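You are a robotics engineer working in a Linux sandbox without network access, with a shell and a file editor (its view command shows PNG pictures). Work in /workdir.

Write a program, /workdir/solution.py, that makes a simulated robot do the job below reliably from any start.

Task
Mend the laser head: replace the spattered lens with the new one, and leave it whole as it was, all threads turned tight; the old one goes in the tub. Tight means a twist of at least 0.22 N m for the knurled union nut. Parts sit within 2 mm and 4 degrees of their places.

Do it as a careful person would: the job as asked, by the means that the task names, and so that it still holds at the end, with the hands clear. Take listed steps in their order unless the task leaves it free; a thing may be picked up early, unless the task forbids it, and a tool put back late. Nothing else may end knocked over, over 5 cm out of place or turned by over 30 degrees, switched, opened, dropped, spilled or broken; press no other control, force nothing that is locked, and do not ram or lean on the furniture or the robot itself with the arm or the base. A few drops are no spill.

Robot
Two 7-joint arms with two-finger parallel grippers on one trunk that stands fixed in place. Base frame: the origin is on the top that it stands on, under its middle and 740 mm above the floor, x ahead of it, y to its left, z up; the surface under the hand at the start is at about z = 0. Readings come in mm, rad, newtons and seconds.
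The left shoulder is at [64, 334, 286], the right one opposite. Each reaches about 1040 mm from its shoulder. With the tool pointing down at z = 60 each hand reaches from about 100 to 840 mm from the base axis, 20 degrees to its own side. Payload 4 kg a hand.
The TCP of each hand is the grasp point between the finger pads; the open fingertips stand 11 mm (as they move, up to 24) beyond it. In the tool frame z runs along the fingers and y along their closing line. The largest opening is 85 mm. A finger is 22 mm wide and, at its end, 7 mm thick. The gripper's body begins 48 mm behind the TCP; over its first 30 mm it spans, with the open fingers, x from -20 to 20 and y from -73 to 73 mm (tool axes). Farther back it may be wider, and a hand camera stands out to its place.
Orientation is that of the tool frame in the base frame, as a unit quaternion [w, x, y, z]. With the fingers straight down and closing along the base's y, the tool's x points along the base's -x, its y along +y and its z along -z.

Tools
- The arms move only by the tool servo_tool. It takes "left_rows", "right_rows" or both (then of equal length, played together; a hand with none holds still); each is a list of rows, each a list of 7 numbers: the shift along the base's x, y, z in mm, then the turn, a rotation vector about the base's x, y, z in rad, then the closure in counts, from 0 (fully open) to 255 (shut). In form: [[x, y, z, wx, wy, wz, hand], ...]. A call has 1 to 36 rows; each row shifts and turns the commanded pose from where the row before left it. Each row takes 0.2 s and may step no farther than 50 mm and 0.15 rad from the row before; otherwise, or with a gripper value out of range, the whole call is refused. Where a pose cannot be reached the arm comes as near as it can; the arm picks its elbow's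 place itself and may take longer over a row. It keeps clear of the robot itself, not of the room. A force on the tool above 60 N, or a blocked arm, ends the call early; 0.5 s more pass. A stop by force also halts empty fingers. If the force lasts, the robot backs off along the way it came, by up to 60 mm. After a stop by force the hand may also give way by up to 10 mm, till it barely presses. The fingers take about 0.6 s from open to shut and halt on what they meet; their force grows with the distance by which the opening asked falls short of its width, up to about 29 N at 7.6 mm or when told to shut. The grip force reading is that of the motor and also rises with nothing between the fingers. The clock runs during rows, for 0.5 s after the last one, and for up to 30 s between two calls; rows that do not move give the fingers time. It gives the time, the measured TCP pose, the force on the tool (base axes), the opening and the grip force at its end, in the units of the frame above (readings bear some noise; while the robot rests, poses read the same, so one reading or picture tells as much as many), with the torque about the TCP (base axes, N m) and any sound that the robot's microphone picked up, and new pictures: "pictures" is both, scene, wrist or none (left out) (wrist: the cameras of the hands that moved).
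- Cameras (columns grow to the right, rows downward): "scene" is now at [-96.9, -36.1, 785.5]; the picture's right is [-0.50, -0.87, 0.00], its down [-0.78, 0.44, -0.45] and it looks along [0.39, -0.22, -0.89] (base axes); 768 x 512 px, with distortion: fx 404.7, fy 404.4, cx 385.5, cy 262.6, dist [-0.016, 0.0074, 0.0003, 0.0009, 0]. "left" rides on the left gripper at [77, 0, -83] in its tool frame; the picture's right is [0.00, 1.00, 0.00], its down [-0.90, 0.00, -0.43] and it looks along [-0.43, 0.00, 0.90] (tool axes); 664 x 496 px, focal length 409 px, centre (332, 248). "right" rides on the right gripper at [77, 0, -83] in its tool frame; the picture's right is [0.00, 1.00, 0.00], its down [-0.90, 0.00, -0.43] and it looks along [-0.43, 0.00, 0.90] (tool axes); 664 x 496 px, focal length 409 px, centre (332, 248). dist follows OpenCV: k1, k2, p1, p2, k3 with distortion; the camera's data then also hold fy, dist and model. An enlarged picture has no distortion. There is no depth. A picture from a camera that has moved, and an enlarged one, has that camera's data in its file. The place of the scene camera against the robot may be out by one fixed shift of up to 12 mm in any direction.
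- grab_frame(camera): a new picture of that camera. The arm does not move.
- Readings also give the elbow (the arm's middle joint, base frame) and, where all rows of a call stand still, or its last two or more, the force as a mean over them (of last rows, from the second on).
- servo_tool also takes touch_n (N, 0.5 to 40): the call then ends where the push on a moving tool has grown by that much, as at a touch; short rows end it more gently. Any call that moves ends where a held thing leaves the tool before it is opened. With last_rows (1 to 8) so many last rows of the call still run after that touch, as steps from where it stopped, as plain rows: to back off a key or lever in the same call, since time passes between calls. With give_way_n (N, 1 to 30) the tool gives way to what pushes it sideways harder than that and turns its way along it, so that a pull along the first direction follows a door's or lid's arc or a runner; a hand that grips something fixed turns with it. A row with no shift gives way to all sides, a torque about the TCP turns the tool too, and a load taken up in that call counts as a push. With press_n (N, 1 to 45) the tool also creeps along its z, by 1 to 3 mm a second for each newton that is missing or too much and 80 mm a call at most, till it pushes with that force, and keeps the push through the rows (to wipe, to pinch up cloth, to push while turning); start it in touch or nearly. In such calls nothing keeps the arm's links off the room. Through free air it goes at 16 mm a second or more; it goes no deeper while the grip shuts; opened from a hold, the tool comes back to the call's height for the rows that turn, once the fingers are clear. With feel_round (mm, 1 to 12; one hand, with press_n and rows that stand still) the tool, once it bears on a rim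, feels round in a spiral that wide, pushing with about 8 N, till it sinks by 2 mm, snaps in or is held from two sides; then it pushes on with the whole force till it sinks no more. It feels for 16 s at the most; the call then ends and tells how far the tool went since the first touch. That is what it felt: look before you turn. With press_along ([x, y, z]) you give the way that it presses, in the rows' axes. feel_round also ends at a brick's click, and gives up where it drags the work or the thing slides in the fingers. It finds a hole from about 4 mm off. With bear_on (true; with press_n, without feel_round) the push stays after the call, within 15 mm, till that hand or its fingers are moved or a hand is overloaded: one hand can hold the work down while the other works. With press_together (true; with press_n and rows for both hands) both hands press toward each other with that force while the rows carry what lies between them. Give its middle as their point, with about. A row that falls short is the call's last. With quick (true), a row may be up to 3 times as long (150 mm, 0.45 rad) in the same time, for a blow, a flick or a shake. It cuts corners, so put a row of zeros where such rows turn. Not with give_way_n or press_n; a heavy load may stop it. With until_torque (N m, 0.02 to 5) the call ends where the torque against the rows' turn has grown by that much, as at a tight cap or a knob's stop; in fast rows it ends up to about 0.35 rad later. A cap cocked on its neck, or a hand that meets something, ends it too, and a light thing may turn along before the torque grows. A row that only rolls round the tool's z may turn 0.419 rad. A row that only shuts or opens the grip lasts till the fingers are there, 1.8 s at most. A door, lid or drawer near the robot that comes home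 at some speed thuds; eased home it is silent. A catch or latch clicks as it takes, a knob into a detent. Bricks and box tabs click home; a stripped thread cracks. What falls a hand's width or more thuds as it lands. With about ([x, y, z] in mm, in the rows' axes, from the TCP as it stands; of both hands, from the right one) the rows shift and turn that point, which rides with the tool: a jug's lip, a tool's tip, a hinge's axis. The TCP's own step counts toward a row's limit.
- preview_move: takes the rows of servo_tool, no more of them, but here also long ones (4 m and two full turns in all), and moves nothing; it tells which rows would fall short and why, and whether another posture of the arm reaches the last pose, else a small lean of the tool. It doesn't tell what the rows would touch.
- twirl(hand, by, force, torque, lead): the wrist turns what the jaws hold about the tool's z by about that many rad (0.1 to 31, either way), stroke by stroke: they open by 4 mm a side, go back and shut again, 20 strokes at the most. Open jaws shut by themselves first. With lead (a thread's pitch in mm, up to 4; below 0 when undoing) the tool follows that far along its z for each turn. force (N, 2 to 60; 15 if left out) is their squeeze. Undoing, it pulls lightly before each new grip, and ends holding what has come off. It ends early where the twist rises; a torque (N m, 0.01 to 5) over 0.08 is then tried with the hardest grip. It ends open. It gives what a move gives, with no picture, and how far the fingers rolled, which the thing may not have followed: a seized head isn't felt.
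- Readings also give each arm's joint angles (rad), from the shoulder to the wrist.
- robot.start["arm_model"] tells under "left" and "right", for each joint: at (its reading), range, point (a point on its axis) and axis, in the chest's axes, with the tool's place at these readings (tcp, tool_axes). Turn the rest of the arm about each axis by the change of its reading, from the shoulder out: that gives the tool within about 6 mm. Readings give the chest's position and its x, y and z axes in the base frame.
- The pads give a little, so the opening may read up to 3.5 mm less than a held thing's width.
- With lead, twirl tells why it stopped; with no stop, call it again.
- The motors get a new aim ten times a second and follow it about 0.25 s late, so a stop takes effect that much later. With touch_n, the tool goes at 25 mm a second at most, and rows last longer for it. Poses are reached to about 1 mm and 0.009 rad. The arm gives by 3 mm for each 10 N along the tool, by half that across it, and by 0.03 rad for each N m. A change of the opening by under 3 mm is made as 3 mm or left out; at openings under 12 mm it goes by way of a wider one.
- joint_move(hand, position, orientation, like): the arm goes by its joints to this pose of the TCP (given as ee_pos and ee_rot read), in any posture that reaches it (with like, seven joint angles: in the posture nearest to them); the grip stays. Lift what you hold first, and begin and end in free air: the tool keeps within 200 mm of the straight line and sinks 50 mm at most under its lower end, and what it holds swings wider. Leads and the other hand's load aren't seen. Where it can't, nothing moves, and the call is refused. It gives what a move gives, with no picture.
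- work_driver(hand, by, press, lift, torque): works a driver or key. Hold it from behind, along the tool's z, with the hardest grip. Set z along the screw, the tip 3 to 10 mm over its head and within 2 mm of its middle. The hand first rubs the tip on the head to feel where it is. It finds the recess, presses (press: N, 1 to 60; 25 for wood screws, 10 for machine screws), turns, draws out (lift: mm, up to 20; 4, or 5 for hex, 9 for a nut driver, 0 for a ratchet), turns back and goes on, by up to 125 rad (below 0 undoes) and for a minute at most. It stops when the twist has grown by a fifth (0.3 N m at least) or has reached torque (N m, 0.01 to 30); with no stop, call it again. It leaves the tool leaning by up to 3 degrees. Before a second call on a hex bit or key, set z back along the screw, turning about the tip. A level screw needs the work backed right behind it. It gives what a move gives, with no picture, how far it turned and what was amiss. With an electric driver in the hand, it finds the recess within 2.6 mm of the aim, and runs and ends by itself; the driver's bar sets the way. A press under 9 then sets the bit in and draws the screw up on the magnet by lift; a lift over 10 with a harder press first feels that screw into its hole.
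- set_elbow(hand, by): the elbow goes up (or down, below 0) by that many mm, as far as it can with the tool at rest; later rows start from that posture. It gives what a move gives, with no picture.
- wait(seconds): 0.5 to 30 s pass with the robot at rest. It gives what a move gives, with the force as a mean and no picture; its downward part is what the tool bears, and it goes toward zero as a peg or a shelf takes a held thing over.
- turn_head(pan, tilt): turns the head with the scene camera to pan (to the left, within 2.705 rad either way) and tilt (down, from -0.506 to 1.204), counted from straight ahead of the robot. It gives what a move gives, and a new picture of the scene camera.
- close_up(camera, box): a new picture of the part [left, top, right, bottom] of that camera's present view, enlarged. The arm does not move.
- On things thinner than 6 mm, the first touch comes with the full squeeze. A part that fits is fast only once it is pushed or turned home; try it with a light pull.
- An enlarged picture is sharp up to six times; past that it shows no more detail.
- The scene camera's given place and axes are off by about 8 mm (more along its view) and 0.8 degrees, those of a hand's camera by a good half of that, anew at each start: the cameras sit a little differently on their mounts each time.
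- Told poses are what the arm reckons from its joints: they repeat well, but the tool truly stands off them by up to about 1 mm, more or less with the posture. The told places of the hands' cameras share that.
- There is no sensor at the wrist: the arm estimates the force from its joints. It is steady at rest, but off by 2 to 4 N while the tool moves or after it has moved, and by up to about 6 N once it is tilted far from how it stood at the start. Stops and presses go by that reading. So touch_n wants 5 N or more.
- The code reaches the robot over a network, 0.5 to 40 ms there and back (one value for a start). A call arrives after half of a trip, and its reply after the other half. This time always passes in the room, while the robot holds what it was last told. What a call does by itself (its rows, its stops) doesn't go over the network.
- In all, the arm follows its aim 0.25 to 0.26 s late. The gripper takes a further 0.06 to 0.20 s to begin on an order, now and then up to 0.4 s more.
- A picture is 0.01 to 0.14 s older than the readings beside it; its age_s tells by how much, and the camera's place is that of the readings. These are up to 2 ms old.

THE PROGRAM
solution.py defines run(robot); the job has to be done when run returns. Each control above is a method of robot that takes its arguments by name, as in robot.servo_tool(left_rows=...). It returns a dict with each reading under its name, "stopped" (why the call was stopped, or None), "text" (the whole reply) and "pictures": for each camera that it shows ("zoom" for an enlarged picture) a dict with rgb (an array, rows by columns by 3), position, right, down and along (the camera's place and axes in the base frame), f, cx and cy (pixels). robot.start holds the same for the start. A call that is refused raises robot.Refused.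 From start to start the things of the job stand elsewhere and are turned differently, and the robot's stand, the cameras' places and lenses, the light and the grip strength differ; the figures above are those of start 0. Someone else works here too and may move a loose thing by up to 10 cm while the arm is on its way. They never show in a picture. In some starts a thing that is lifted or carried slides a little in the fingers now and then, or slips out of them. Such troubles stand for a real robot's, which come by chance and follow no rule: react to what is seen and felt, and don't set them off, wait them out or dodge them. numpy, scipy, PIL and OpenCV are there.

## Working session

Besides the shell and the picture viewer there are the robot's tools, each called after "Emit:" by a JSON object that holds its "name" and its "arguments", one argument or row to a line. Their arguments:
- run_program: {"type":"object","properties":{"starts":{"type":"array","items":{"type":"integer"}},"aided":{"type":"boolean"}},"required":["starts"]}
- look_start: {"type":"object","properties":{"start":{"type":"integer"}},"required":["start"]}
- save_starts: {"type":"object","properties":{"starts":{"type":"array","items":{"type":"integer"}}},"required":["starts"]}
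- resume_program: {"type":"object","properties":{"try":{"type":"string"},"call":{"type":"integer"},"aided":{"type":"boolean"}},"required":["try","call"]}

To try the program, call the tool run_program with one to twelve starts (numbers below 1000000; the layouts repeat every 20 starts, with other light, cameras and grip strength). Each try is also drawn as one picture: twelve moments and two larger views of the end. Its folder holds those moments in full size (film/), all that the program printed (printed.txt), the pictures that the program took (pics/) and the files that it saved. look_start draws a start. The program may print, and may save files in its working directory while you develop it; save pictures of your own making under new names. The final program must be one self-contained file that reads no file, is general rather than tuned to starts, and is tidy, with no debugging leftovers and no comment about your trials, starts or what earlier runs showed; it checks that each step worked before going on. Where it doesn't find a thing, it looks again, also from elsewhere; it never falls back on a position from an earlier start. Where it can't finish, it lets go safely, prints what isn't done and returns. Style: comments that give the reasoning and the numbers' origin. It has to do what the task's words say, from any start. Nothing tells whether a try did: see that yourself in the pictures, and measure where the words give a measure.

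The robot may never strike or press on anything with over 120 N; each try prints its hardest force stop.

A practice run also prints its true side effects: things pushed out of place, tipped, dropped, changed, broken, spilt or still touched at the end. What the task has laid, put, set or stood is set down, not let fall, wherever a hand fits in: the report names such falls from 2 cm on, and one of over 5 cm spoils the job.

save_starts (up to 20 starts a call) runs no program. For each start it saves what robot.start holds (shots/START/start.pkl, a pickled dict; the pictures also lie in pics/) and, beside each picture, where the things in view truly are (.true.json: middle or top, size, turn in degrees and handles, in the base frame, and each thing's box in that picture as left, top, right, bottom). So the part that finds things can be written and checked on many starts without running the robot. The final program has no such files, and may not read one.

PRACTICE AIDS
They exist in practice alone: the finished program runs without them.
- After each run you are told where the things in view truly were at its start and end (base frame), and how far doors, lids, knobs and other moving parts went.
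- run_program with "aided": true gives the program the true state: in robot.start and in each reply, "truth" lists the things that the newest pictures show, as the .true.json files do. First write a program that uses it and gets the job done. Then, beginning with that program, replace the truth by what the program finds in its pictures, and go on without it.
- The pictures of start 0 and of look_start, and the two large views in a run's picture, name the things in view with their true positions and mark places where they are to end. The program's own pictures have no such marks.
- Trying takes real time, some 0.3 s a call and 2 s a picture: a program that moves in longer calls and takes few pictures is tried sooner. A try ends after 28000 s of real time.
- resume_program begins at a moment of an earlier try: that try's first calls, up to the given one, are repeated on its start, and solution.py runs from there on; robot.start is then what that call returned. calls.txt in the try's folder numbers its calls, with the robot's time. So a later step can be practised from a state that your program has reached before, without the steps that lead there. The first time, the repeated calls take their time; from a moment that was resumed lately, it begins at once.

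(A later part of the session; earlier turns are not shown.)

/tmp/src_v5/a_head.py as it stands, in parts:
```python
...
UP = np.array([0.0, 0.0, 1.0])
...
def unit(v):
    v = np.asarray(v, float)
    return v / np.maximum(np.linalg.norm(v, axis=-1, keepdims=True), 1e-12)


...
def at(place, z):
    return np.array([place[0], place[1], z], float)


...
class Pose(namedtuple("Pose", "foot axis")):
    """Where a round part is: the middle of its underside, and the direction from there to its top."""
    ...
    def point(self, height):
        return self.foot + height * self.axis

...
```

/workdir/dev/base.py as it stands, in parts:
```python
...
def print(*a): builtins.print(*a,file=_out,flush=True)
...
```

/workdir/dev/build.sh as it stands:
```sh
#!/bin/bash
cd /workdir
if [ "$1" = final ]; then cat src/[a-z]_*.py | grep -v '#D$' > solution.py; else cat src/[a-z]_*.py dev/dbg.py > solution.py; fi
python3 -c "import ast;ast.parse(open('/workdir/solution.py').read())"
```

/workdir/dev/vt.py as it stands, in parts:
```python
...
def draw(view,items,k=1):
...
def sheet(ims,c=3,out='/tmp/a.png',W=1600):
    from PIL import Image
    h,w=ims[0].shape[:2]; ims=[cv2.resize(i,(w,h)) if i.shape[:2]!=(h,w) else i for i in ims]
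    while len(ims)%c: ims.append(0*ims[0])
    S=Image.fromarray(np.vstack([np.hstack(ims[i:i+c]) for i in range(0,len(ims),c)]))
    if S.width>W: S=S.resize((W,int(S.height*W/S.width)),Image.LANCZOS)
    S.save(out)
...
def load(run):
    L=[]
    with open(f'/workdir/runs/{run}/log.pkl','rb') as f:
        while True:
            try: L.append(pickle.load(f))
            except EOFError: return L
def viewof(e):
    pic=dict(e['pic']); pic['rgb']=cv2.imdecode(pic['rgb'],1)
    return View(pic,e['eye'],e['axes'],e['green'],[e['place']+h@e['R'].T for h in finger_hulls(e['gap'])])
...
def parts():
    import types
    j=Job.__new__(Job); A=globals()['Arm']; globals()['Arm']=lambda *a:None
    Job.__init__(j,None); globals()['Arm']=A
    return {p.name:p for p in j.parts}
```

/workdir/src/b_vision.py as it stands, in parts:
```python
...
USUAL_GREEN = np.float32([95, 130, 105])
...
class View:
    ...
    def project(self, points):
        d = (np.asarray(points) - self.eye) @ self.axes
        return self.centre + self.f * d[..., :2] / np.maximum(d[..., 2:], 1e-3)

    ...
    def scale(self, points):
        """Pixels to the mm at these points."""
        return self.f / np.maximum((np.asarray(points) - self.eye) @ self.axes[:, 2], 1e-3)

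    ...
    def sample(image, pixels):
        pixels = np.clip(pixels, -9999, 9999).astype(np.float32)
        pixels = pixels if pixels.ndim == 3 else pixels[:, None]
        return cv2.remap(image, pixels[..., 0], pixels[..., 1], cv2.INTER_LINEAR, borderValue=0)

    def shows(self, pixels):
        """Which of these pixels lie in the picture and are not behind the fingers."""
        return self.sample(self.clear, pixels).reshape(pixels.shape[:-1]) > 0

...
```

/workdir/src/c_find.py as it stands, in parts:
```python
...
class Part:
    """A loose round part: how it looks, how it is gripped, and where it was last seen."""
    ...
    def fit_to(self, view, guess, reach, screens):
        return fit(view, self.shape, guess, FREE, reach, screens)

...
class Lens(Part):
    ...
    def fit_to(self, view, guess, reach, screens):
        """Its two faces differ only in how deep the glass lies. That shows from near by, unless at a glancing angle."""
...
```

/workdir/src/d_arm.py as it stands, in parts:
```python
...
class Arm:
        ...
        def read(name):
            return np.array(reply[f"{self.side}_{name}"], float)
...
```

View /tmp/a.png

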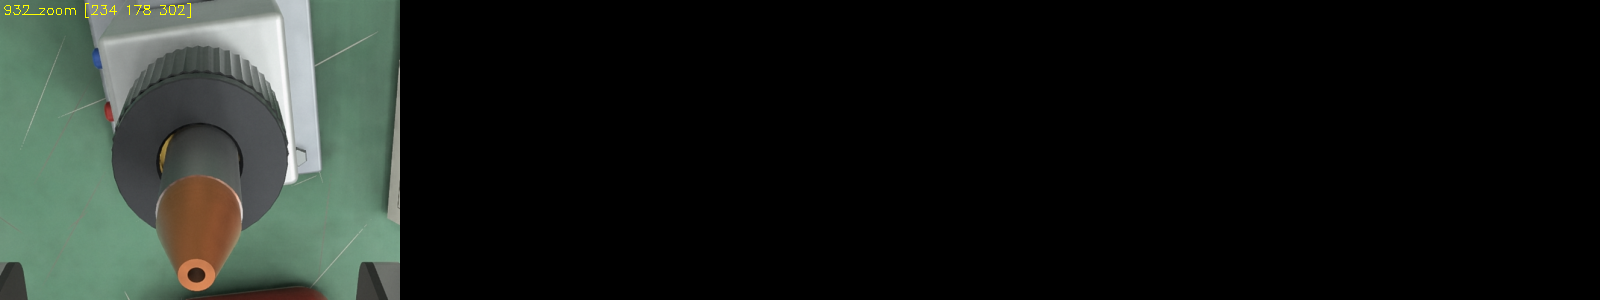

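```bash
cd /workdir; cat dev/vt.py; cat src/b_vision.py
```

```text
import pickle,sys,numpy as np,cv2
exec(open('/workdir/src/a_head.py').read()); exec(open('/workdir/src/b_vision.py').read())
np.set_printoptions(suppress=True,precision=2,linewidth=200)
def benchcol(rgb):
    a=rgb[::4,::4].reshape(-1,3).astype(np.float32); m=(a[:,1]>a[:,0]*1.15)&(a[:,1]>a[:,2]*1.04)
    return np.median(a[m],0)
def draw(view,items,k=1):
    im=cv2.resize(np.clip(view.rgb,0,255).astype(np.uint8),None,fx=k,fy=k,interpolation=cv2.INTER_CUBIC)
    for shape,pose in items:
        pts,t=shape.lines(pose.axes.T@(view.eye-pose.foot),1.0); w=pose.foot+pts@pose.axes.T; px=view.project(w)
        far,_=meet(view,shape,pose,px); ok=far>np.linalg.norm(w-view.eye,axis=1)-1.5
        for u in px[ok]: cv2.circle(im,tuple(np.round((u+.5)*k-.5).astype(int)),0,(255,255,0),-1)
        e=find_edges(view,shape,pose,1.0)
        for u in e.targets: cv2.circle(im,tuple(np.round((u+.5)*k-.5).astype(int)),1,(255,0,255),-1)
    return im
def sheet(ims,c=3,out='/tmp/a.png',W=1600):
    from PIL import Image
    h,w=ims[0].shape[:2]; ims=[cv2.resize(i,(w,h)) if i.shape[:2]!=(h,w) else i for i in ims]
    while len(ims)%c: ims.append(0*ims[0])
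    S=Image.fromarray(np.vstack([np.hstack(ims[i:i+c]) for i in range(0,len(ims),c)]))
    if S.width>W: S=S.resize((W,int(S.height*W/S.width)),Image.LANCZOS)
    S.save(out)
def dbg(*a): 
    if VERB: print(*[np.round(x,2) if isinstance(x,(float,np.floating,np.ndarray)) else x for x in a])
VERB=False
def dbg_view(a,v,p): return v
exec(open('/workdir/src/c_find.py').read()); exec(open('/workdir/src/d_arm.py').read())
def dbg_truth(*a): pass
exec(open('/workdir/src/e_room.py').read()); exec(open('/workdir/src/f_job.py').read())
def load(run):
    L=[]
    with open(f'/workdir/runs/{run}/log.pkl','rb') as f:
        while True:
            try: L.append(pickle.load(f))
            except EOFError: return L
def viewof(e):
    pic=dict(e['pic']); pic['rgb']=cv2.imdecode(pic['rgb'],1)
    return View(pic,e['eye'],e['axes'],e['green'],[e['place']+h@e['R'].T for h in finger_hulls(e['gap'])])
class _R: pass
def parts():
    import types
    j=Job.__new__(Job); A=globals()['Arm']; globals()['Arm']=lambda *a:None
    Job.__init__(j,None); globals()['Arm']=A
    return {p.name:p for p in j.parts}
# ---------------------------------------------------------------- the parts' shapes

class Shape:
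    """A solid of revolution, given by its outline: (radius, height, stuff of the face up to the next point)."""

    def __init__(self, *outlines):
        faces = [(a, b) for line in outlines for a, b in zip(line, line[1:])]
        self.r0, self.z0, self.r1, self.z1 = np.array([[*a[:2], *b[:2]] for a, b in faces], float).T
        self.stuff = np.array([a[2] for a, _ in faces] + ["air"])
        self.rings = sorted({p[:2] for line in outlines for p in line if p[0] > 0})
        self.radius, self.height = self.r0.max(), self.z0.max()

    def cast(self, eye, rays):
        """For each ray from the eye (in the shape's own axes): how far it gets, and the face it meets (-1: none)."""
        flat = self.z0 == self.z1
        slope = (self.r1 - self.r0) / np.where(flat, 1.0, self.z1 - self.z0)
        dx, dy, dz = rays.T[:, :, None]
        r_eye = self.r0 + slope * (eye[2] - self.z0)
        a = dx ** 2 + dy ** 2 - (slope * dz) ** 2
        b = eye[0] * dx + eye[1] * dy - r_eye * slope * dz
        c = eye[0] ** 2 + eye[1] ** 2 - r_eye ** 2
        with np.errstate(all="ignore"):
            t = (self.z0 - eye[2]) / dz
            r = np.hypot(eye[0] + t * dx, eye[1] + t * dy)
            reach = np.where(flat & (t > 0) & ((r - self.r0) * (r - self.r1) <= 0), t, np.inf)
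            for sign in (-1, 1):
                t = (-b + sign * np.sqrt(b * b - a * c)) / a
                z = eye[2] + t * dz
                reach = np.where(~flat & (t > 0) & (t < reach) & ((z - self.z0) * (z - self.z1) <= 0), t, reach)
        nearest = reach.min(axis=1)
        return nearest, np.where(np.isfinite(nearest), reach.argmin(axis=1), -1)

    def points(self, pose, spacing=8.0):
        """Points all over its surface."""
        count = int(max(self.height, self.radius) / spacing) + 2
        r, z = (np.linspace(a, b, count).reshape(-1, 1) for a, b in ((self.r0, self.r1), (self.z0, self.z1)))
        a = np.linspace(0, 2 * np.pi, int(2 * np.pi * self.radius / spacing), endpoint=False)
        return pose.foot + np.stack([r * np.cos(a), r * np.sin(a), z + 0 * a], -1).reshape(-1, 3) @ pose.axes.T

    def resting(self, spot, axis):
        """Its pose with its axis this way, its middle over the spot and its lowest point on it."""
        lowest = min(z * axis[2] - r * norm(axis[:2]) for r, z in self.rings)
        return Pose(at(spot - axis * self.height / 2, spot[2] - lowest), axis)

    def lines(self, eye, spacing):
        """Points, with their tangents, on all rims and on the flanks' outlines as seen from the eye."""
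        points, tangents = [], []
        for r, z in self.rings:
            a = np.linspace(0, 2 * np.pi, max(16, int(2 * np.pi * r / spacing)), endpoint=False)
            points.append(np.c_[r * np.cos(a), r * np.sin(a), np.full(len(a), z)])
            tangents.append(np.c_[-np.sin(a), np.cos(a), 0 * a])
        for r0, z0, r1, z1 in zip(self.r0, self.z0, self.r1, self.z1):
            count = int(abs(z1 - z0) / spacing)
            grazing = (r0 + (r1 - r0) * (eye[2] - z0) / (z1 - z0)) / max(norm(eye[:2]), 1e-6) if count else 1
            if abs(grazing) < 1:
                for a in np.arctan2(eye[1], eye[0]) + np.arccos(grazing) * np.array([-1, 1]):
                    ends = np.array([[r * np.cos(a), r * np.sin(a), z] for r, z in ((r0, z0), (r1, z1))])
                    points.append(ends[0] + np.outer((np.arange(count) + 0.5) / count, ends[1] - ends[0]))
                    tangents.append(np.tile(unit(ends[1] - ends[0]), (count, 1)))
        return np.vstack(points), np.vstack(tangents)


def raised(outline, by):
    return [(r, z + by, stuff) for r, z, stuff in outline]


# The outlines are measured in enlarged pictures of the parts.
LENS_OUTLINE = [(0, 7.2, "glass"), (13.1, 7.2, "blue"), (13.1, 14, "blue"), (14.1, 15, "blue"), (17.45, 15, "blue"),
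                (17.95, 14.5, "blue"), (17.95, 0.6, "blue"), (17.35, 0, "blue"), (14.1, 0, "blue"), (13.1, 1, "blue"),
                (13.1, 4, "glass"), (0, 4, "")]
NOZZLE_OUTLINE = [(0, 70, "hollow"), (1.8, 70, "hollow"), (1.8, 84, "copper"), (4, 84, "copper"),
                  (10.65, 60.2, "copper"), (10.35, 55.5, "steel"), (10.9, 55, "steel"), (10.9, 17.6, "brass"),
                  (17.92, 17.6, "brass"), (17.92, 6, "brass"), (12.5, 6, "brass"), (12.5, 0, "brass"),
                  (7.6, 0, "bore"), (7.6, 17, "bore"), (0, 17, "")]
NUT_OUTLINE = [(12, 32, "hollow"), (12, 34.3, "dark"), (13, 35, "dark"), (25.7, 35, "dark"), (26.2, 34.5, "dark"),
               (26.2, 30, "dark"), (26.7, 29.5, "dark"), (26.7, 0.8, "dark"), (25.8, 0, "dark"), (22.5, 0, "hollow"),
               (22.5, 32, "hollow"), (12, 32, "")]
NECK_OUTLINE = [(0, 97, "window"), (11.9, 97, "window"), (11.9, 99, "steel"), (18.5, 99, "steel"),
                (18.5, 101, "steel"), (19.7, 102, "steel"), (22, 102, "steel"), (22, 90, "steel"), (0, 90, "")]


# ---------------------------------------------------------------- pictures

USUAL_GREEN = np.float32([95, 130, 105])


def ramp(x, low, high):
    return np.clip((x - low) / (high - low), 0, 1)


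def camera_axes(picture):
    return np.array([picture["right"], picture["down"], picture["along"]], float).T


def bench_colour(picture):
    """The bench's green as this camera shows it in this light."""
    pixels = picture["rgb"][::4, ::4].reshape(-1, 3).astype(np.float32)
    green = pixels[(pixels[:, 1] > 1.15 * pixels[:, 0]) & (pixels[:, 1] > 1.04 * pixels[:, 2])]
    return np.median(green, axis=0) if len(green) > 500 else USUAL_GREEN


class View:
    """A picture with its camera's place and axes (columns: right, down, along)."""

    def __init__(self, picture, eye, axes, bench, hidden=()):
        self.eye, self.axes, self.f = eye, axes, picture["f"]
        self.centre = np.array([picture["cx"], picture["cy"]]) - 0.5    # counted from the first pixel's middle
        self.rgb = cv2.GaussianBlur(picture["rgb"].astype(np.float32), (0, 0), 0.7)
        self.bench = bench
        self.clear = np.ones(self.rgb.shape[:2], np.uint8)
        for corners in hidden:
            ahead = corners[(corners - eye) @ axes[:, 2] > 5]
            cv2.fillConvexPoly(self.clear, cv2.convexHull(self.project(ahead).astype(np.int32)), 0)
        self.maps = {}

    def project(self, points):
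        d = (np.asarray(points) - self.eye) @ self.axes
        return self.centre + self.f * d[..., :2] / np.maximum(d[..., 2:], 1e-3)

    def rays(self, pixels):
        d = (np.asarray(pixels, float) - self.centre) / self.f
        return unit(np.concatenate([d, np.ones_like(d[..., :1])], axis=-1) @ self.axes.T)

    def on_level(self, pixels, z):
        rays = self.rays(pixels)
        return self.eye + rays * (z - self.eye[2]) / np.minimum(rays[..., 2:], -1e-3)

    def scale(self, points):
        """Pixels to the mm at these points."""
        return self.f / np.maximum((np.asarray(points) - self.eye) @ self.axes[:, 2], 1e-3)

    @staticmethod
    def sample(image, pixels):
        pixels = np.clip(pixels, -9999, 9999).astype(np.float32)
        pixels = pixels if pixels.ndim == 3 else pixels[:, None]
        return cv2.remap(image, pixels[..., 0], pixels[..., 1], cv2.INTER_LINEAR, borderValue=0)

    def shows(self, pixels):
        """Which of these pixels lie in the picture and are not behind the fingers."""
        return self.sample(self.clear, pixels).reshape(pixels.shape[:-1]) > 0

    def like(self, stuff):
        """How much each pixel has this stuff's colour, 0 to 1; None for stuff without a colour of its own.

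        The colours are first scaled so that the bench has its usual green, which takes out light and cast.
        """
        if stuff not in self.maps:
            r, g, b = np.moveaxis(self.rgb * (USUAL_GREEN / self.bench), 2, 0)
            top = np.maximum(np.maximum(r, g), b) + 8
            green = g - (r + b) / 2
            tests = {
                "bench": lambda: ramp((g - np.maximum(r, b)) / top, 0.04, 0.10) * ramp(green, 9, 15),
                # The lens's ring turns purple where it mirrors the tub, and cyan in glare or beside the bench.
                "blue": lambda: np.maximum(ramp((b - g) / top, 0.17, 0.33) * ramp((b - r) / top, -0.15, 0.0),
                                           ramp((b - g) / top, 0.03, 0.13) * ramp((b - r) / top, 0.28, 0.42)),
                "window": lambda: ramp(r, 90, 50),
                "hollow": lambda: ramp(top, 60, 30),
                "red": lambda: ramp((r - g) / top, 0.25, 0.4) * ramp((g - b) / top, 0.11, 0.05),
                "copper": lambda: ramp((r - g) / top, 0.18, 0.32) * ramp((g - b) / top, 0.05, 0.13),
                "brass": lambda: ramp((np.minimum(r, g) - b) / top, 0.17, 0.33) * ramp((r - g) / top, 0.42, 0.3),
                "dark": lambda: ramp(top, 150, 115) * ramp(green, 19, 9) * ramp(abs(r - b) / top, 0.3, 0.18),
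            }
            self.maps[stuff] = tests[stuff]().astype(np.float32) if stuff in tests else None
        return self.maps[stuff]


def meet(view, shape, pose, pixels):
    """How far the rays of these pixels get, and which faces of the shape they meet."""
    return shape.cast(pose.axes.T @ (view.eye - pose.foot), view.rays(pixels) @ pose.axes)


# Points of a shape, counted from its foot with its axis this way, and the pixels at which they were found.
Edges = namedtuple("Edges", "axis points normals targets tried")


def find_edges(view, shape, pose, reach, screens=()):
    """Look across each visible border between two stuffs, up to reach mm either way, for where it truly is."""
    points, tangents = shape.lines(pose.axes.T @ (view.eye - pose.foot), 1.5)
    points, tangents = points @ pose.axes.T, tangents @ pose.axes.T
    world = pose.foot + points
    pixels = view.project(world)
    normals = unit((view.project(world + 0.1 * tangents) - pixels)[:, ::-1] * [1, -1])
    across = normals * view.scale(world)[:, None]    # one mm across the border, in pixels
    distance = np.linalg.norm(world - view.eye, axis=1)
    (far_a, face_a), (far_b, face_b) = (meet(view, shape, pose, pixels + s * across) for s in (-0.1, 0.1))
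    stuff_a, stuff_b = shape.stuff[face_a], shape.stuff[face_b]
    keep = (stuff_a != stuff_b) & (np.minimum(far_a, far_b) > distance - 3)
    keep &= view.shows(pixels - 1.5 * across) & view.shows(pixels + 1.5 * across)
    for other in screens:
        for s in (-2, 2):
            keep &= meet(view, *other, pixels + s * across)[0] > distance
    coloured = [s for s in set(shape.stuff) if view.like(s) is not None]
    keep &= np.isin(stuff_a, coloured) | np.isin(stuff_b, coloured)
    points, pixels, normals, across, stuff_a, stuff_b = (
        v[keep] for v in (points, pixels, normals, across, stuff_a, stuff_b))
    if not len(points):
        return Edges(pose.axis, points, normals, pixels, 0)
    grain = 1 / view.scale(pose.foot)    # one pixel, in mm
    reach = max(reach, 1.5 * grain)
    step = max(0.06, reach / 30)
    half = int(np.ceil(max(0.8, reach / 4, 2 * grain) / step))
    offsets = np.arange(-int(reach / step) - half, int(reach / step) + half + 1) * step
    track = pixels[:, None] + offsets[None, :, None] * across[:, None]
    seen = view.shows(track)

    def rise(signal, width):
        """Mean after less mean before, for each offset within reach."""
        total = np.cumsum(signal, axis=1) - signal / 2
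        part = lambda k: total[:, half + k:total.shape[1] - half + k]
        return (part(width) - 2 * part(0) + part(-width)) / width

    colours, width = view.sample(view.rgb, track), min(half, max(1, int(max(0.2, grain) / step)))
    steep = np.linalg.norm(rise(colours, width), axis=2)
    # Dark grey against steel or shadow shows only as a step in the light, of a tenth or so.
    contrast = steep / (np.linalg.norm(colours[:, half:-half], axis=2) + 30)
    score = 0.45 * ((stuff_a == "dark") | (stuff_b == "dark"))[:, None] * ramp(contrast, 0.03, 0.12)
    for stuff in coloured:
        side = (stuff_b == stuff).astype(float) - (stuff_a == stuff)
        score = score + side[:, None] * rise(view.sample(view.like(stuff), track), half)
    score = score * (seen[:, :-2 * half] & seen[:, 2 * half:])
    inner = offsets[half:-half]
    best = (score * (1 - 0.3 * (inner / reach) ** 2)).argmax(axis=1)
    good = score.max(axis=1) > 0.3
    # The colour maps are not linear in the light, so the steepest change of the colour itself sets the place.
    steep = steep * (abs(inner - inner[best][:, None]) <= max(0.4, 2 * width * step))
    weight = np.maximum(steep - 0.6 * steep.max(axis=1, keepdims=True), 0) + 1e-9
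    found = (weight * inner).sum(axis=1) / weight.sum(axis=1)
    return Edges(pose.axis, points[good], normals[good], (pixels + found[:, None] * across)[good], len(points))


def misfit(view, pose, edges):
    """How far, in mm, the shape's borders lie from those found."""
    world = pose.foot + edges.points @ turn(swing(edges.axis, pose.axis)).T
    return ((view.project(world) - edges.targets) * edges.normals).sum(axis=1) / view.scale(world)


FREE = np.array([30, 30, 10, 0.4, 0.4])          # how far a fit may stray from its guess: x, y, z, two leans
STANDING = np.array([30, 30, 0.02, 1e-4, 1e-4])


def fit(view, shape, guess, freedom=FREE, reach=6.0, screens=()):
    """The pose that lays the shape's borders on the picture's, and the share of them that then agree."""
    step, pose, agree = np.zeros(5), guess, 0.0
    for span in [reach] + [s for s in (6.0, 4.0, 2.5, 1.5, 1.0, 0.7) if s <= reach]:
        edges = find_edges(view, shape, pose, span, screens)
        if len(edges.points) < 12:
            return pose, 0.0
        spread = max(span / 5, 0.4 / view.scale(pose.foot))
        # Height and lean show only in small differences, so they stay near the guess until the rest is close.
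        scale = freedom * [1, 1, *[min(1, 1 / span ** 2)] * 3]
        for _ in range(4):
            base = misfit(view, guess.changed(step), edges)
            slopes = np.array([misfit(view, guess.changed(step + 1e-4 * e), edges) - base for e in np.eye(5)]).T / 1e-4
            weight = 0.2 / (spread ** 2 + base ** 2)    # neighbouring points err alike: five count as one
            step = step - np.linalg.solve(slopes.T @ (weight[:, None] * slopes) + np.diag(scale ** -2),
                                          slopes.T @ (weight * base) + step / scale ** 2)
        pose = guess.changed(step)
        agree = (abs(misfit(view, pose, edges)) < max(0.5, 0.8 / view.scale(pose.foot))).sum() / max(edges.tried, 40)
    return pose, agree
```

```bash
cd /workdir; cat > /tmp/t_flip.py <<'E'
exec(open('/workdir/dev/vt.py').read())
import glob,collections
from multiprocessing import Pool
def one(run):
    out=[]
    P=parts(); old=P['spattered lens']
    for k,e in enumerate(load(run)):
        t=[t for t in e['truth'] if t['name']=='spattered lens']
        if not t or e['tag']!='close_view' or e['load']=='spattered lens': continue
        t=t[0]
        if t['tilt'] not in (0,180): continue
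        v=viewof(e); c=np.array(t['centre'],float)
        if v.scale(c)<3 or not v.shows(v.project(c)[None])[0] or c[2]>30: continue
        up=Pose(c-7.5*UP,UP); dn=Pose(c+7.5*UP,-UP)
        r=[]
        for g in (up,dn):
            p,a=Part.fit_to(old,v,g,6.0,()); f,b=Part.fit_to(old,v,Pose(p.point(15),-p.axis),2.5,())
            r.append((round(a,2),round(np.degrees(p.tilt)),round(b,2),round(np.degrees(f.tilt))))
        out.append((run,k,t['tilt'],r))
    return out
runs=[r.split('/')[-2] for r in sorted(glob.glob('/workdir/runs/04[1-5]*/log.pkl'))]
with Pool(4) as p:
    R=sum(p.map(one,runs),[])
for r in R:
    if r[2]==180 or r[3][0][2]>r[3][0][0]-0.03: print(r)
print(len(R))
E
nproc; time python3 /tmp/t_flip.py | tail -50
```

```text
2
('045_start10', 59, 180, [(np.float64(0.79), 0, np.float64(0.96), 180), (np.float64(0.95), 180, np.float64(0.79), 0)])
('045_start10', 60, 180, [(np.float64(0.82), 0, np.float64(0.99), 180), (np.float64(0.98), 180, np.float64(0.82), 0)])
('045_start10', 62, 180, [(np.float64(0.74), 1, np.float64(0.9), 179), (np.float64(0.9), 179, np.float64(0.74), 1)])
('045_start10', 67, 180, [(np.float64(0.73), 0, np.float64(0.9), 180), (np.float64(0.9), 180, np.float64(0.73), 0)])
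('045_start10', 91, 180, [(np.float64(0.74), 0, np.float64(0.89), 180), (np.float64(0.9), 180, np.float64(0.74), 0)])
('045_start7', 157, 180, [(np.float64(0.74), 0, np.float64(0.92), 180), (np.float64(0.93), 180, np.float64(0.74), 0)])
('045_start7', 158, 180, [(np.float64(0.95), 13, np.float64(0.75), 179), (np.float64(0.77), 179, np.float64(0.95), 13)])
('045_start7', 159, 180, [(np.float64(0.86), 13, np.float64(0.79), 178), (np.float64(0.79), 178, np.float64(0.77), 12)])
('045_start7', 162, 180, [(np.float64(0.74), 0, np.float64(0.91), 180), (np.float64(0.92), 180, np.float64(0.73), 0)])
('045_start7', 163, 180, [(np.float64(0.85), 12, np.float64(0.76), 178), (np.float64(0.76), 178, np.float64(0.93), 13)])
('045_start7', 164, 180, [(np.float64(0.85), 12, np.float64(0.69), 175), (np.float64(0.78), 177, np.float64(0.79), 17)])
('045_start7', 170, 180, [(np.float64(0.73), 0, np.float64(0.92), 180), (np.float64(0.92), 180, np.float64(0.73), 0)])
('045_start7', 171, 180, [(np.float64(0.89), 11, np.float64(0.76), 178), (np.float64(0.76), 179, np.float64(0.91), 12)])
('045_start7', 172, 180, [(np.float64(0.87), 14, np.float64(0.79), 178), (np.float64(0.79), 178, np.float64(0.82), 13)])
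36
real	0m10.927s
user	0m18.333s
sys	0m0.562s
```

```bash
cd /workdir; cat > /tmp/t_a.py <<'E'
exec(open('/workdir/dev/vt.py').read())
L=load('045_start7'); P=parts(); old=P['spattered lens']; ims=[]
for k in (157,158,159):
    e=L[k]; v=viewof(e); t=[t for t in e['truth'] if t['name']=='spattered lens'][0]; c=np.array(t['centre'],float)
    for g in (Pose(c-7.5*UP,UP),Pose(c+7.5*UP,-UP)):
        p,a=Part.fit_to(old,v,g,6.0,()); ims.append(draw(v,[(old.shape,p)])); print(k,p,a)
sheet(ims,2,W=1100)
E
python3 /tmp/t_a.py
```

```text
157 Pose(foot=array([228.56, -87.73,   3.24]), axis=array([-0., -0.,  1.])) 0.7368421052631579
157 Pose(foot=array([228.56, -87.79,  18.5 ]), axis=array([-0.,  0., -1.])) 0.927007299270073
158 Pose(foot=array([231.94, -83.63,  -1.24]), axis=array([-0.12, -0.19,  0.97])) 0.9453125
158 Pose(foot=array([229.61, -87.41,  17.6 ]), axis=array([ 0.01,  0.02, -1.  ])) 0.7720588235294118
159 Pose(foot=array([234.54, -89.69,  -1.95]), axis=array([-0.21,  0.08,  0.97])) 0.856
159 Pose(foot=array([230.59, -88.18,  15.89]), axis=array([ 0.04, -0.01, -1.  ])) 0.7941176470588235
```

View /tmp/a.png

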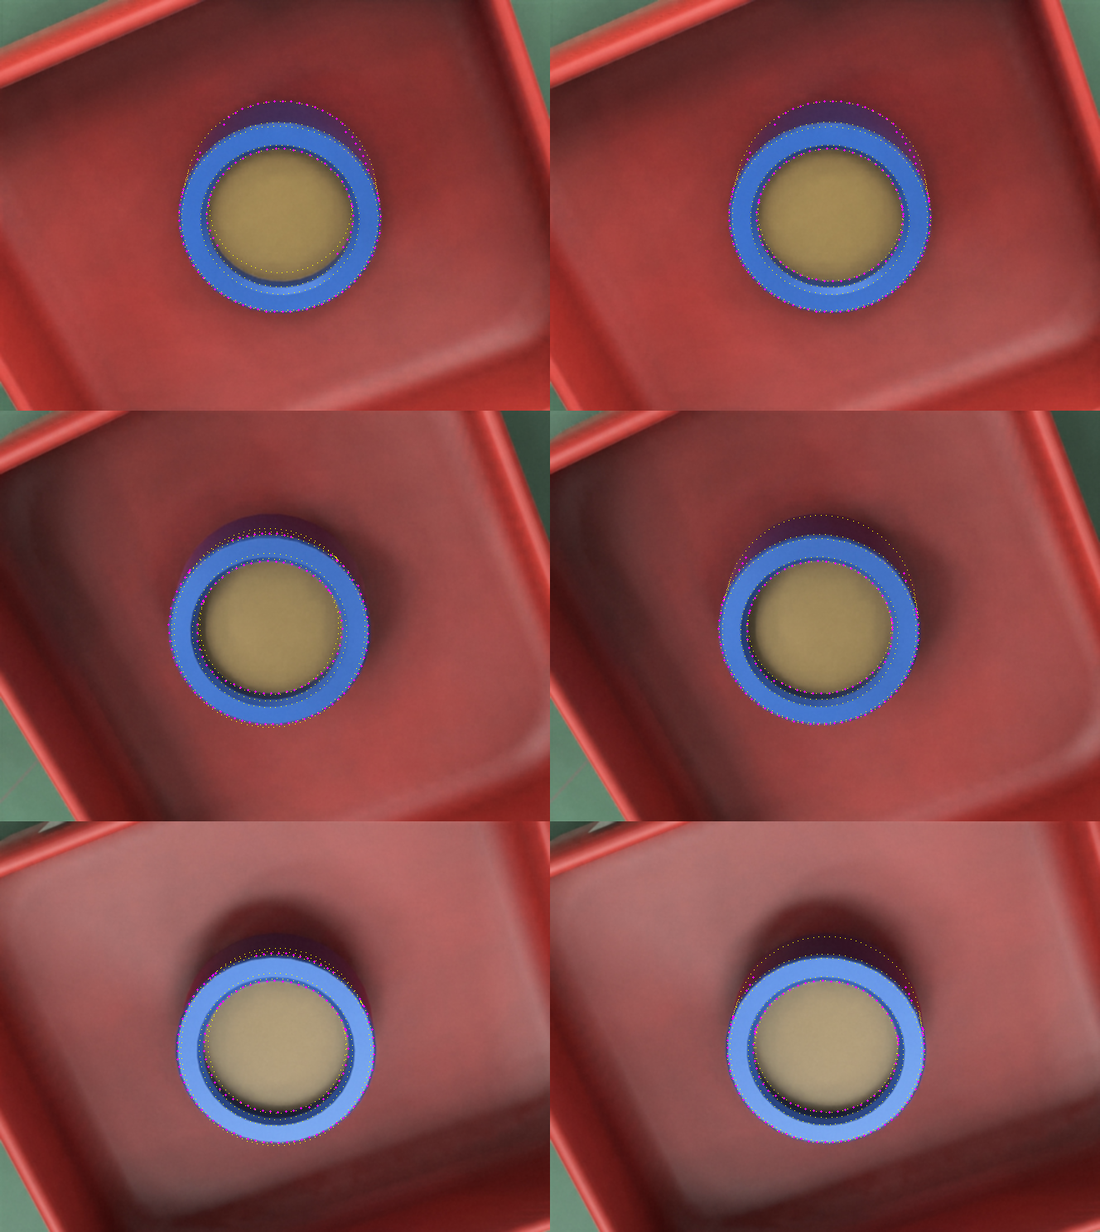

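```bash
cd /workdir; cat > /tmp/t_a.py <<'E'
exec(open('/workdir/dev/vt.py').read())
import glob
def stats(v,pose,shape):
    c=pose.point(7.5); side=unit(at(v.eye-c,0)); a0=np.arctan2(side[1],side[0]); out=[]
    for r,z in ((17.95,7),(17.95,10.),(21,4),(25,4),(32,4)):
        a=a0+np.linspace(-.8,.8,15); pts=np.c_[c[0]+r*np.cos(a),c[1]+r*np.sin(a),z+0*a]
        col=v.sample(v.rgb,v.project(pts))[:,0]*USUAL_GREEN/v.bench; m=np.median(col,0); top=m.max()+8
        out.append('%s %.2f'%(m.round().astype(int),(m[2]-m[1])/top))
    return out
for run in ['045_start7','045_start10','045_start1','045_start2','045_start4','045_start6','045_start11']+[r.split('/')[-1] for r in sorted(glob.glob('/workdir/runs/04[123]*'))]:
    P=parts(); old=P['spattered lens']; n=0
    try: L=load(run)
    except Exception: continue
    for k,e in enumerate(L):
        t=[t for t in e['truth'] if t['name']=='spattered lens']
        if not t or e['tag']!='close_view' or e['load'] or t[0]['tilt'] not in (0,180): continue
        c=np.array(t[0]['centre'],float); v=viewof(e)
        if not 10<c[2]<14 or v.scale(c)<3 or not v.shows(v.project(c)[None])[0]: continue
        n+=1
        if n<4: print(run,k,*stats(v,Pose(c-7.5*UP,UP),old.shape),sep=' | ')
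print([t for t in L[0]['truth'] if 'leaflet' in t['name']])
E
python3 /tmp/t_a.py; grep -n "elbow\|raised" runs/045_start7/out.txt | awk -F'#' '{split($2,a," "); if (a[1]>680 && a[1]<800) print}' | cut -c1-140
```

```text
045_start7 | 157 | [62 34 58] 0.34 | [59 36 62] 0.37 | [100  38  36] -0.01 | [103  39  38] -0.02 | [78 35 33] -0.02
045_start7 | 158 | [54 24 34] 0.17 | [53 24 36] 0.20 | [95 41 40] -0.01 | [109  48  44] -0.03 | [114  52  49] -0.03
045_start7 | 159 | [48 19 28] 0.17 | [46 19 30] 0.20 | [73 32 30] -0.02 | [115  69  66] -0.03 | [139  86  81] -0.03
045_start10 | 67 | [79 38 61] 0.26 | [74 39 66] 0.33 | [108  41  39] -0.01 | [112  42  39] -0.02 | [104  44  40] -0.03
045_start10 | 91 | [70 39 68] 0.38 | [69 39 69] 0.39 | [119  47  44] -0.02 | [124  49  46] -0.02 | [112  47  44] -0.03
045_start1 | 32 | [53 38 72] 0.42 | [52 38 74] 0.44 | [120  41  40] -0.01 | [129  44  45] 0.00 | [114  46  43] -0.02
045_start1 | 103 | [61 34 62] 0.41 | [62 33 63] 0.42 | [106  42  40] -0.01 | [117  46  45] -0.01 | [106  46  43] -0.02
045_start2 | 37 | [63 32 55] 0.31 | [53 34 62] 0.41 | [121  43  41] -0.01 | [130  47  45] -0.02 | [115  45  42] -0.02
045_start2 | 82 | [79 38 60] 0.25 | [73 36 65] 0.35 | [131  52  49] -0.02 | [140  55  51] -0.03 | [126  51  49] -0.02
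045_start4 | 32 | [61 34 60] 0.37 | [54 34 67] 0.43 | [123  39  38] -0.01 | [126  41  39] -0.01 | [106  38  35] -0.03
045_start4 | 88 | [89 42 55] 0.13 | [77 40 73] 0.39 | [132  45  44] -0.01 | [138  48  45] -0.02 | [108  40  37] -0.03
045_start6 | 33 | [47 33 62] 0.41 | [46 35 63] 0.40 | [106  36  35] -0.01 | [109  39  37] -0.01 | [91 36 33] -0.02
045_start6 | 113 | [66 36 65] 0.40 | [64 37 67] 0.39 | [109  39  39] -0.01 | [115  43  41] -0.01 | [97 39 38] -0.01
045_start11 | 33 | [69 39 69] 0.38 | [58 42 77] 0.41 | [133  46  45] -0.01 | [138  49  47] -0.01 | [113  45  44] -0.01
045_start11 | 87 | [80 40 62] 0.25 | [74 41 69] 0.34 | [129  48  47] -0.01 | [134  52  49] -0.02 | [111  46  44] -0.01
041_start1012 | 8 | [48 33 60] 0.40 | [47 33 61] 0.40 | [102  37  36] -0.01 | [108  39  38] -0.01 | [89 36 34] -0.02
041_start1012 | 63 | [69 38 65] 0.35 | [67 39 68] 0.38 | [113  43  43] 0.00 | [122  47  45] -0.01 | [100  41  40] -0.01
042_start1014 | 23 | [83 48 82] 0.37 | [82 49 85] 0.38 | [134  52  53] 0.01 | [144  57  55] -0.02 | [112  48  47] -0.01
042_start1014 | 24 | [75 37 57] 0.23 | [76 39 58] 0.22 | [134  57  56] -0.01 | [151  65  62] -0.02 | [157  72  69] -0.02
042_start1014 | 25 | [61 27 41] 0.21 | [60 27 42] 0.22 | [100  39  39] -0.00 | [151  94  91] -0.02 | [187 115 112] -0.02
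043_start1014 | 79 | [76 44 77] 0.39 | [76 44 78] 0.39 | [120  46  45] -0.00 | [128  49  47] -0.02 | [108  44  43] -0.01
[{'name': 'laser head leaflet', 'centre': [502.0, 85.0, 133.0], 'size': [420.0, 193.0, 265.0], 'yaw': -98.0, 'tilt': 0, 'foot_top_z': [0.0, 265.0]}]
1152:1132.3 #721 elbow left 113.54 [279.1 -13.9 390. ]
1164:1142.6 #731 elbow left 164.41 [254.  109.1 587.1]
1165:1144.9 #732    raised [140.  105.1 632. ] [ 0.29  0.14 -0.17]
1180:1166.8 #745 elbow left 66.93 [145.8 330.1 698.1]
1191:1202.3 #761 elbow left 278.53 [468. 230. 314.]
1192:1203.2 #762    raised [468.1 229.  314. ] [0. 0. 0.]
1194:1208.1 #765 elbow left 277.24 [464.  229.  349.1]
1195:1209.0 #766    raised [464.  229.  349.1] [-3.21 -0.01 -1.87]
1201:1209.0 #770 elbow left 277.24 [464.  229.  349.1]
1202:1210.0 #771    raised [464.  229.  349.1] [-3.21 -0.01 -1.87]
1205:1213.1 #774 elbow left 278.45 [462.7 229.  356.1]
1206:1214.0 #775    raised [462.7 229.  356.1] [0. 0. 0.]
1212:1214.0 #779 elbow left 278.45 [462.7 229.  356.1]
1213:1215.1 #780    raised [462.7 229.  356.1] [0. 0. 0.]
1216:1218.7 #783 elbow left 279.62 [459.2 232.  379. ]
1217:1219.6 #784    raised [459.2 232.  379. ] [0. 0. 0.]
1223:1219.6 #788 elbow left 279.62 [459.2 232.  379. ]
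1224:1220.7 #789    raised [459.2 232.  379. ] [0. 0. 0.]
1225:1220.7 #789 elbow left 279.62 [459.2 232.  379. ]
1226:1221.5 #790    raised [459.2 232.  379. ] [0. 0. 0.]
```

View /workdir/runs/045_start7/film.png

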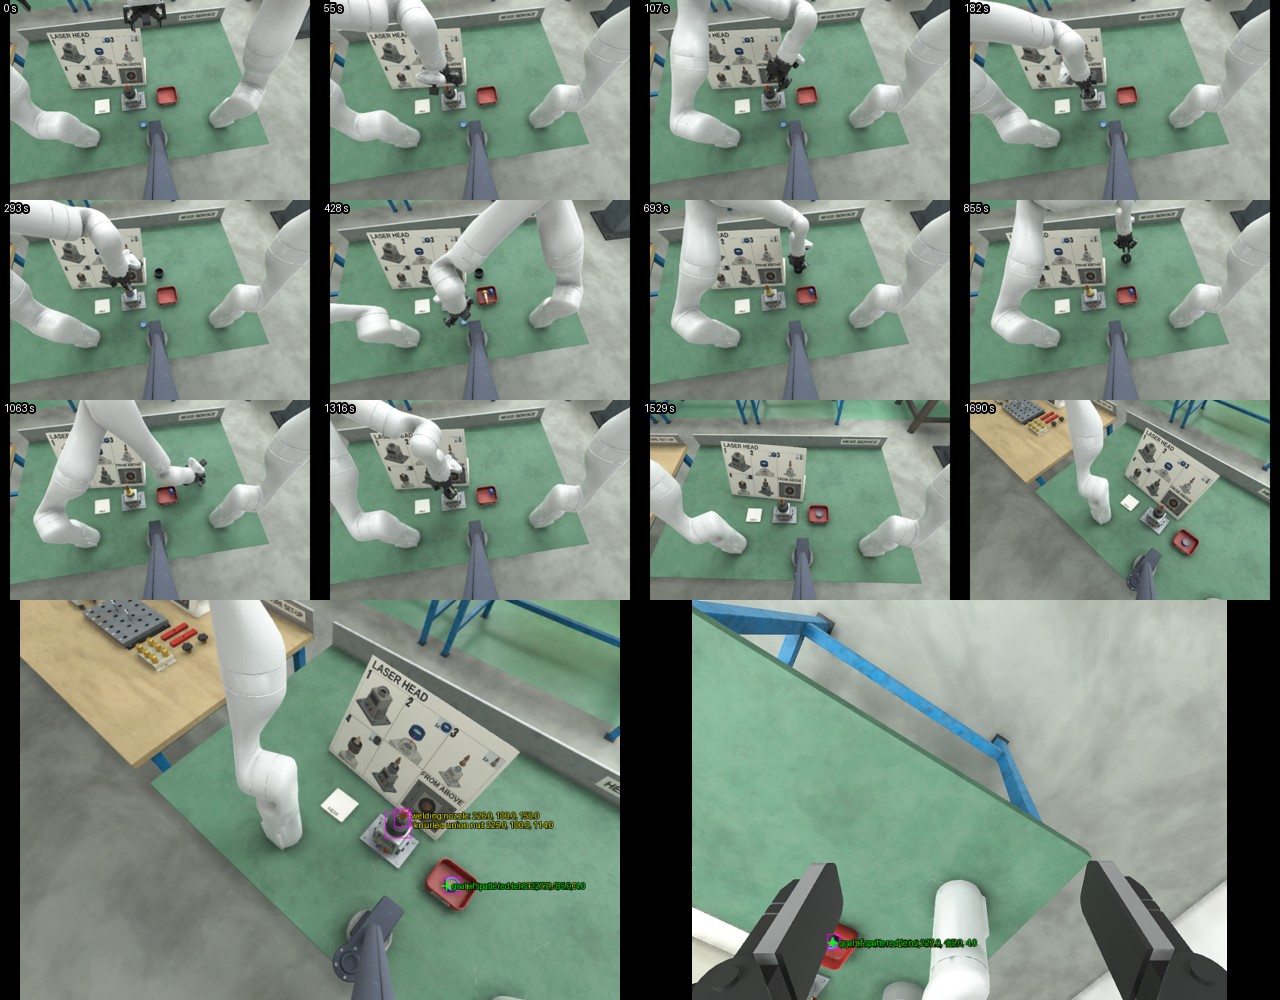

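```bash
cd /workdir; cat > solution.py <<'E'
import numpy as np
def run(robot):
    s=robot.start
    print(s['left_joint angles'], s['left_elbow'], s['left_ee_pos'])
    print({k:v for k,v in s.get('arm_model',{}).get('left',{}).items()} )
E
sed -n '745,757p' runs/045_start7/calls.txt | cut -c1-160
```

```text
745 1166.8 s servo_tool
746 1166.9 s preview_move
747 1168.7 s servo_tool
748 1172.2 s servo_tool
749 1174.5 s servo_tool
750 1175.2 s servo_tool
751 1176.0 s servo_tool
752 1176.7 s servo_tool
753 1177.4 s servo_tool
754 1178.5 s servo_tool
755 1185.7 s servo_tool
756 1187.1 s servo_tool
757 1187.8 s servo_tool
```

Emit:
{"name": "resume_program", "arguments": {
  "try": "045_start7",
  "call": 744,
  "aided": true
}}

```text
start 7: the program ran to its end; ended at 1175 s after 0 calls; force stops 0; side effects: cover glass old was dropped, not set down; picture: runs/046_start7/film.png
truly, at the start (base frame, mm): new lens middle [88.0, 59.0, 8.0], turned 79.0 degrees; welding nozzle middle [225.0, 100.0, 150.0], turned -90.0 degrees; knurled union nut middle [225.0, 100.0, 114.0], turned -90.0 degrees; used tub top [225.0, -85.0, 4.0], turned -90.0 degrees; laser head leaflet middle [428.0, 220.0, 133.0], turned -95.0 degrees; tub middle [225.0, -85.0, 16.0], turned -90.0 degrees
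truly, at the end (base frame, mm): new lens middle [225.0, 100.0, 107.0], turned -132.0 degrees; welding nozzle middle [225.0, 100.0, 150.0], turned 33.0 degrees; knurled union nut middle [486.0, -115.0, 18.0], turned 177.0 degrees; spattered lens middle [243.0, -112.0, 22.0], turned 13.0 degrees; used tub top [227.0, -85.0, 4.0], turned -90.0 degrees; laser head leaflet middle [427.0, 223.0, 133.0], turned -95.0 degrees; optics pad middle [220.0, 270.0, 3.0], turned -90.0 degrees; tub middle [227.0, -85.0, 16.0], turned -90.0 degrees
[1.442, -0.164, 0.082, 1.953, 0.353, 1.372, -2.44] [56.8, 398.0, 701.0] [211.2, 119.0, 340.1]
{'at': [0.14818, 0.24871, 0.55292, 1.26781, -0.13038, 1.66103, -2.76181], 'range': [[-3.05433, 3.05433], [-2.19911, 2.19911], [-3.05433, 3.05433], [0.03491, 2.53073], [-3.05433, 3.05433], [-2.04204, 2.04204], [-3.05433, 3.05433]], 'point': [[60.0, 330.0, -128.3], [60.8, 335.3, 0.0], [112.9, 334.0, 203.9], [166.5, 320.5, 407.0], [361.8, 391.5, 424.8], [459.9, 430.4, 434.3], [459.9, 430.1, 266.9]], 'axis': [[0.0, 0.0, -1.0], [0.1476, 0.9891, 0.0], [0.2434, -0.0363, 0.9693], [-0.3778, 0.9168, 0.1292], [0.9253, 0.3687, 0.0894], [-0.3701, 0.929, -0.0003], [-0.0005, -0.0005, -1.0]], 'slides': [False, False, False, False, False, False, False], 'tcp': [459.8, 430.1, 124.8], 'tool_axes': [[-1.0, 0.0007, 0.0005], [0.0007, 1.0, -0.0005], [-0.0005, -0.0005, -1.0]]}
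```

```bash
cd /workdir; cat > solution.py <<'E'
import numpy as np
def run(robot):
    s=robot.start
    print(s['left_joint angles'], s['left_elbow'], s['left_ee_pos'])
    print(robot.preview_move(left_rows=[[0,0,0,0,0,-0.137,120]]*35)['text'][:400])
    for k in range(7):
        s=robot.servo_tool(left_rows=[[0,0,-0.03,0,0,-0.137,125]]*5)
        print(s['left_joint angles'], s['left_elbow'], s['left_ee_pos'], s['stopped'])
E
```

```text
(no output)
```

Emit:
{"name": "resume_program", "arguments": {
  "try": "045_start7",
  "call": 754,
  "aided": true
}}

```text
start 7: the program ran to its end; ended at 1199 s after 8 calls; force stops 0; side effects: cover glass old was dropped, not set down; picture: runs/047_start7/film.png
truly, at the start (base frame, mm): new lens middle [88.0, 59.0, 8.0], turned 79.0 degrees; welding nozzle middle [225.0, 100.0, 150.0], turned -90.0 degrees; knurled union nut middle [225.0, 100.0, 114.0], turned -90.0 degrees; used tub top [225.0, -85.0, 4.0], turned -90.0 degrees; laser head leaflet middle [428.0, 220.0, 133.0], turned -95.0 degrees; tub middle [225.0, -85.0, 16.0], turned -90.0 degrees
truly, at the end (base frame, mm): new lens middle [225.0, 100.0, 107.0], turned -132.0 degrees; welding nozzle middle [225.0, 100.0, 150.0], turned 33.0 degrees; knurled union nut middle [486.0, -115.0, 18.0], turned 177.0 degrees; spattered lens middle [243.0, -112.0, 22.0], turned 13.0 degrees; used tub top [227.0, -85.0, 4.0], turned -90.0 degrees; laser head leaflet middle [427.0, 223.0, 133.0], turned -95.0 degrees; optics pad middle [220.0, 270.0, 3.0], turned -90.0 degrees; tub middle [227.0, -85.0, 16.0], turned -90.0 degrees
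[1.34, -0.038, 0.045, 2.019, 0.311, 1.276, -2.817] [61.9, 347.0, 705.9] [212.1, 120.3, 286.3]
every row is in reach
[1.466, -0.202, 0.152, 2.152, 0.356, 1.108, -2.19] [56.9, 414.0, 698.0] [212.4, 120.2, 285.9] None
[1.655, -0.365, 0.407, 2.234, 0.335, 0.991, -1.445] [77.9, 477.1, 679.9] [212.3, 120.3, 285.8] None
[1.981, -0.517, 0.764, 2.213, 0.33, 1.028, -0.719] [147.9, 514.2, 654.0] [212.0, 120.2, 286.6] None
[2.368, -0.712, 1.026, 2.108, 0.408, 1.222, -0.166] [260.0, 513.0, 608.1] [212.5, 120.2, 286.2] None
[2.697, -0.881, 1.122, 1.972, 0.49, 1.489, 0.298] [354.0, 460.1, 558.0] [212.9, 120.6, 286.6] None
[2.941, -0.915, 1.203, 1.868, 0.527, 1.693, 0.831] [385.0, 387.1, 546.9] [212.4, 119.7, 286.8] None
[3.058, -0.74, 1.374, 1.845, 0.515, 1.719, 1.557] [338.8, 343.0, 601.1] [212.5, 120.7, 287.0] None
```

```bash
cd /workdir; dev/build.sh; echo "_S['verbose']=True" >> solution.py
```

```text
(no output)
```

Emit:
{"name": "run_program", "arguments": {
  "starts": [7],
  "aided": true
}}

```text
start 7: the program ran to its end; ended at 583 s after 342 calls; force stops 0; side effects: none; picture: runs/048_start7/film.png
truly, at the start (base frame, mm): new lens middle [88.0, 59.0, 8.0], turned 79.0 degrees; welding nozzle middle [225.0, 100.0, 150.0], turned -90.0 degrees; knurled union nut middle [225.0, 100.0, 114.0], turned -90.0 degrees; used tub top [225.0, -85.0, 4.0], turned -90.0 degrees; laser head leaflet middle [428.0, 220.0, 133.0], turned -95.0 degrees; tub middle [225.0, -85.0, 16.0], turned -90.0 degrees
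truly, at the end (base frame, mm): welding nozzle middle [225.0, 100.0, 150.0], turned -82.0 degrees; knurled union nut middle [225.0, 100.0, 114.0], turned 53.0 degrees; spattered lens middle [226.0, -85.0, 12.0], turned -60.0 degrees; used tub top [225.0, -85.0, 4.0], turned -90.0 degrees
Once more, as the tub seemed to have been moved.
The laser head is mended.
```

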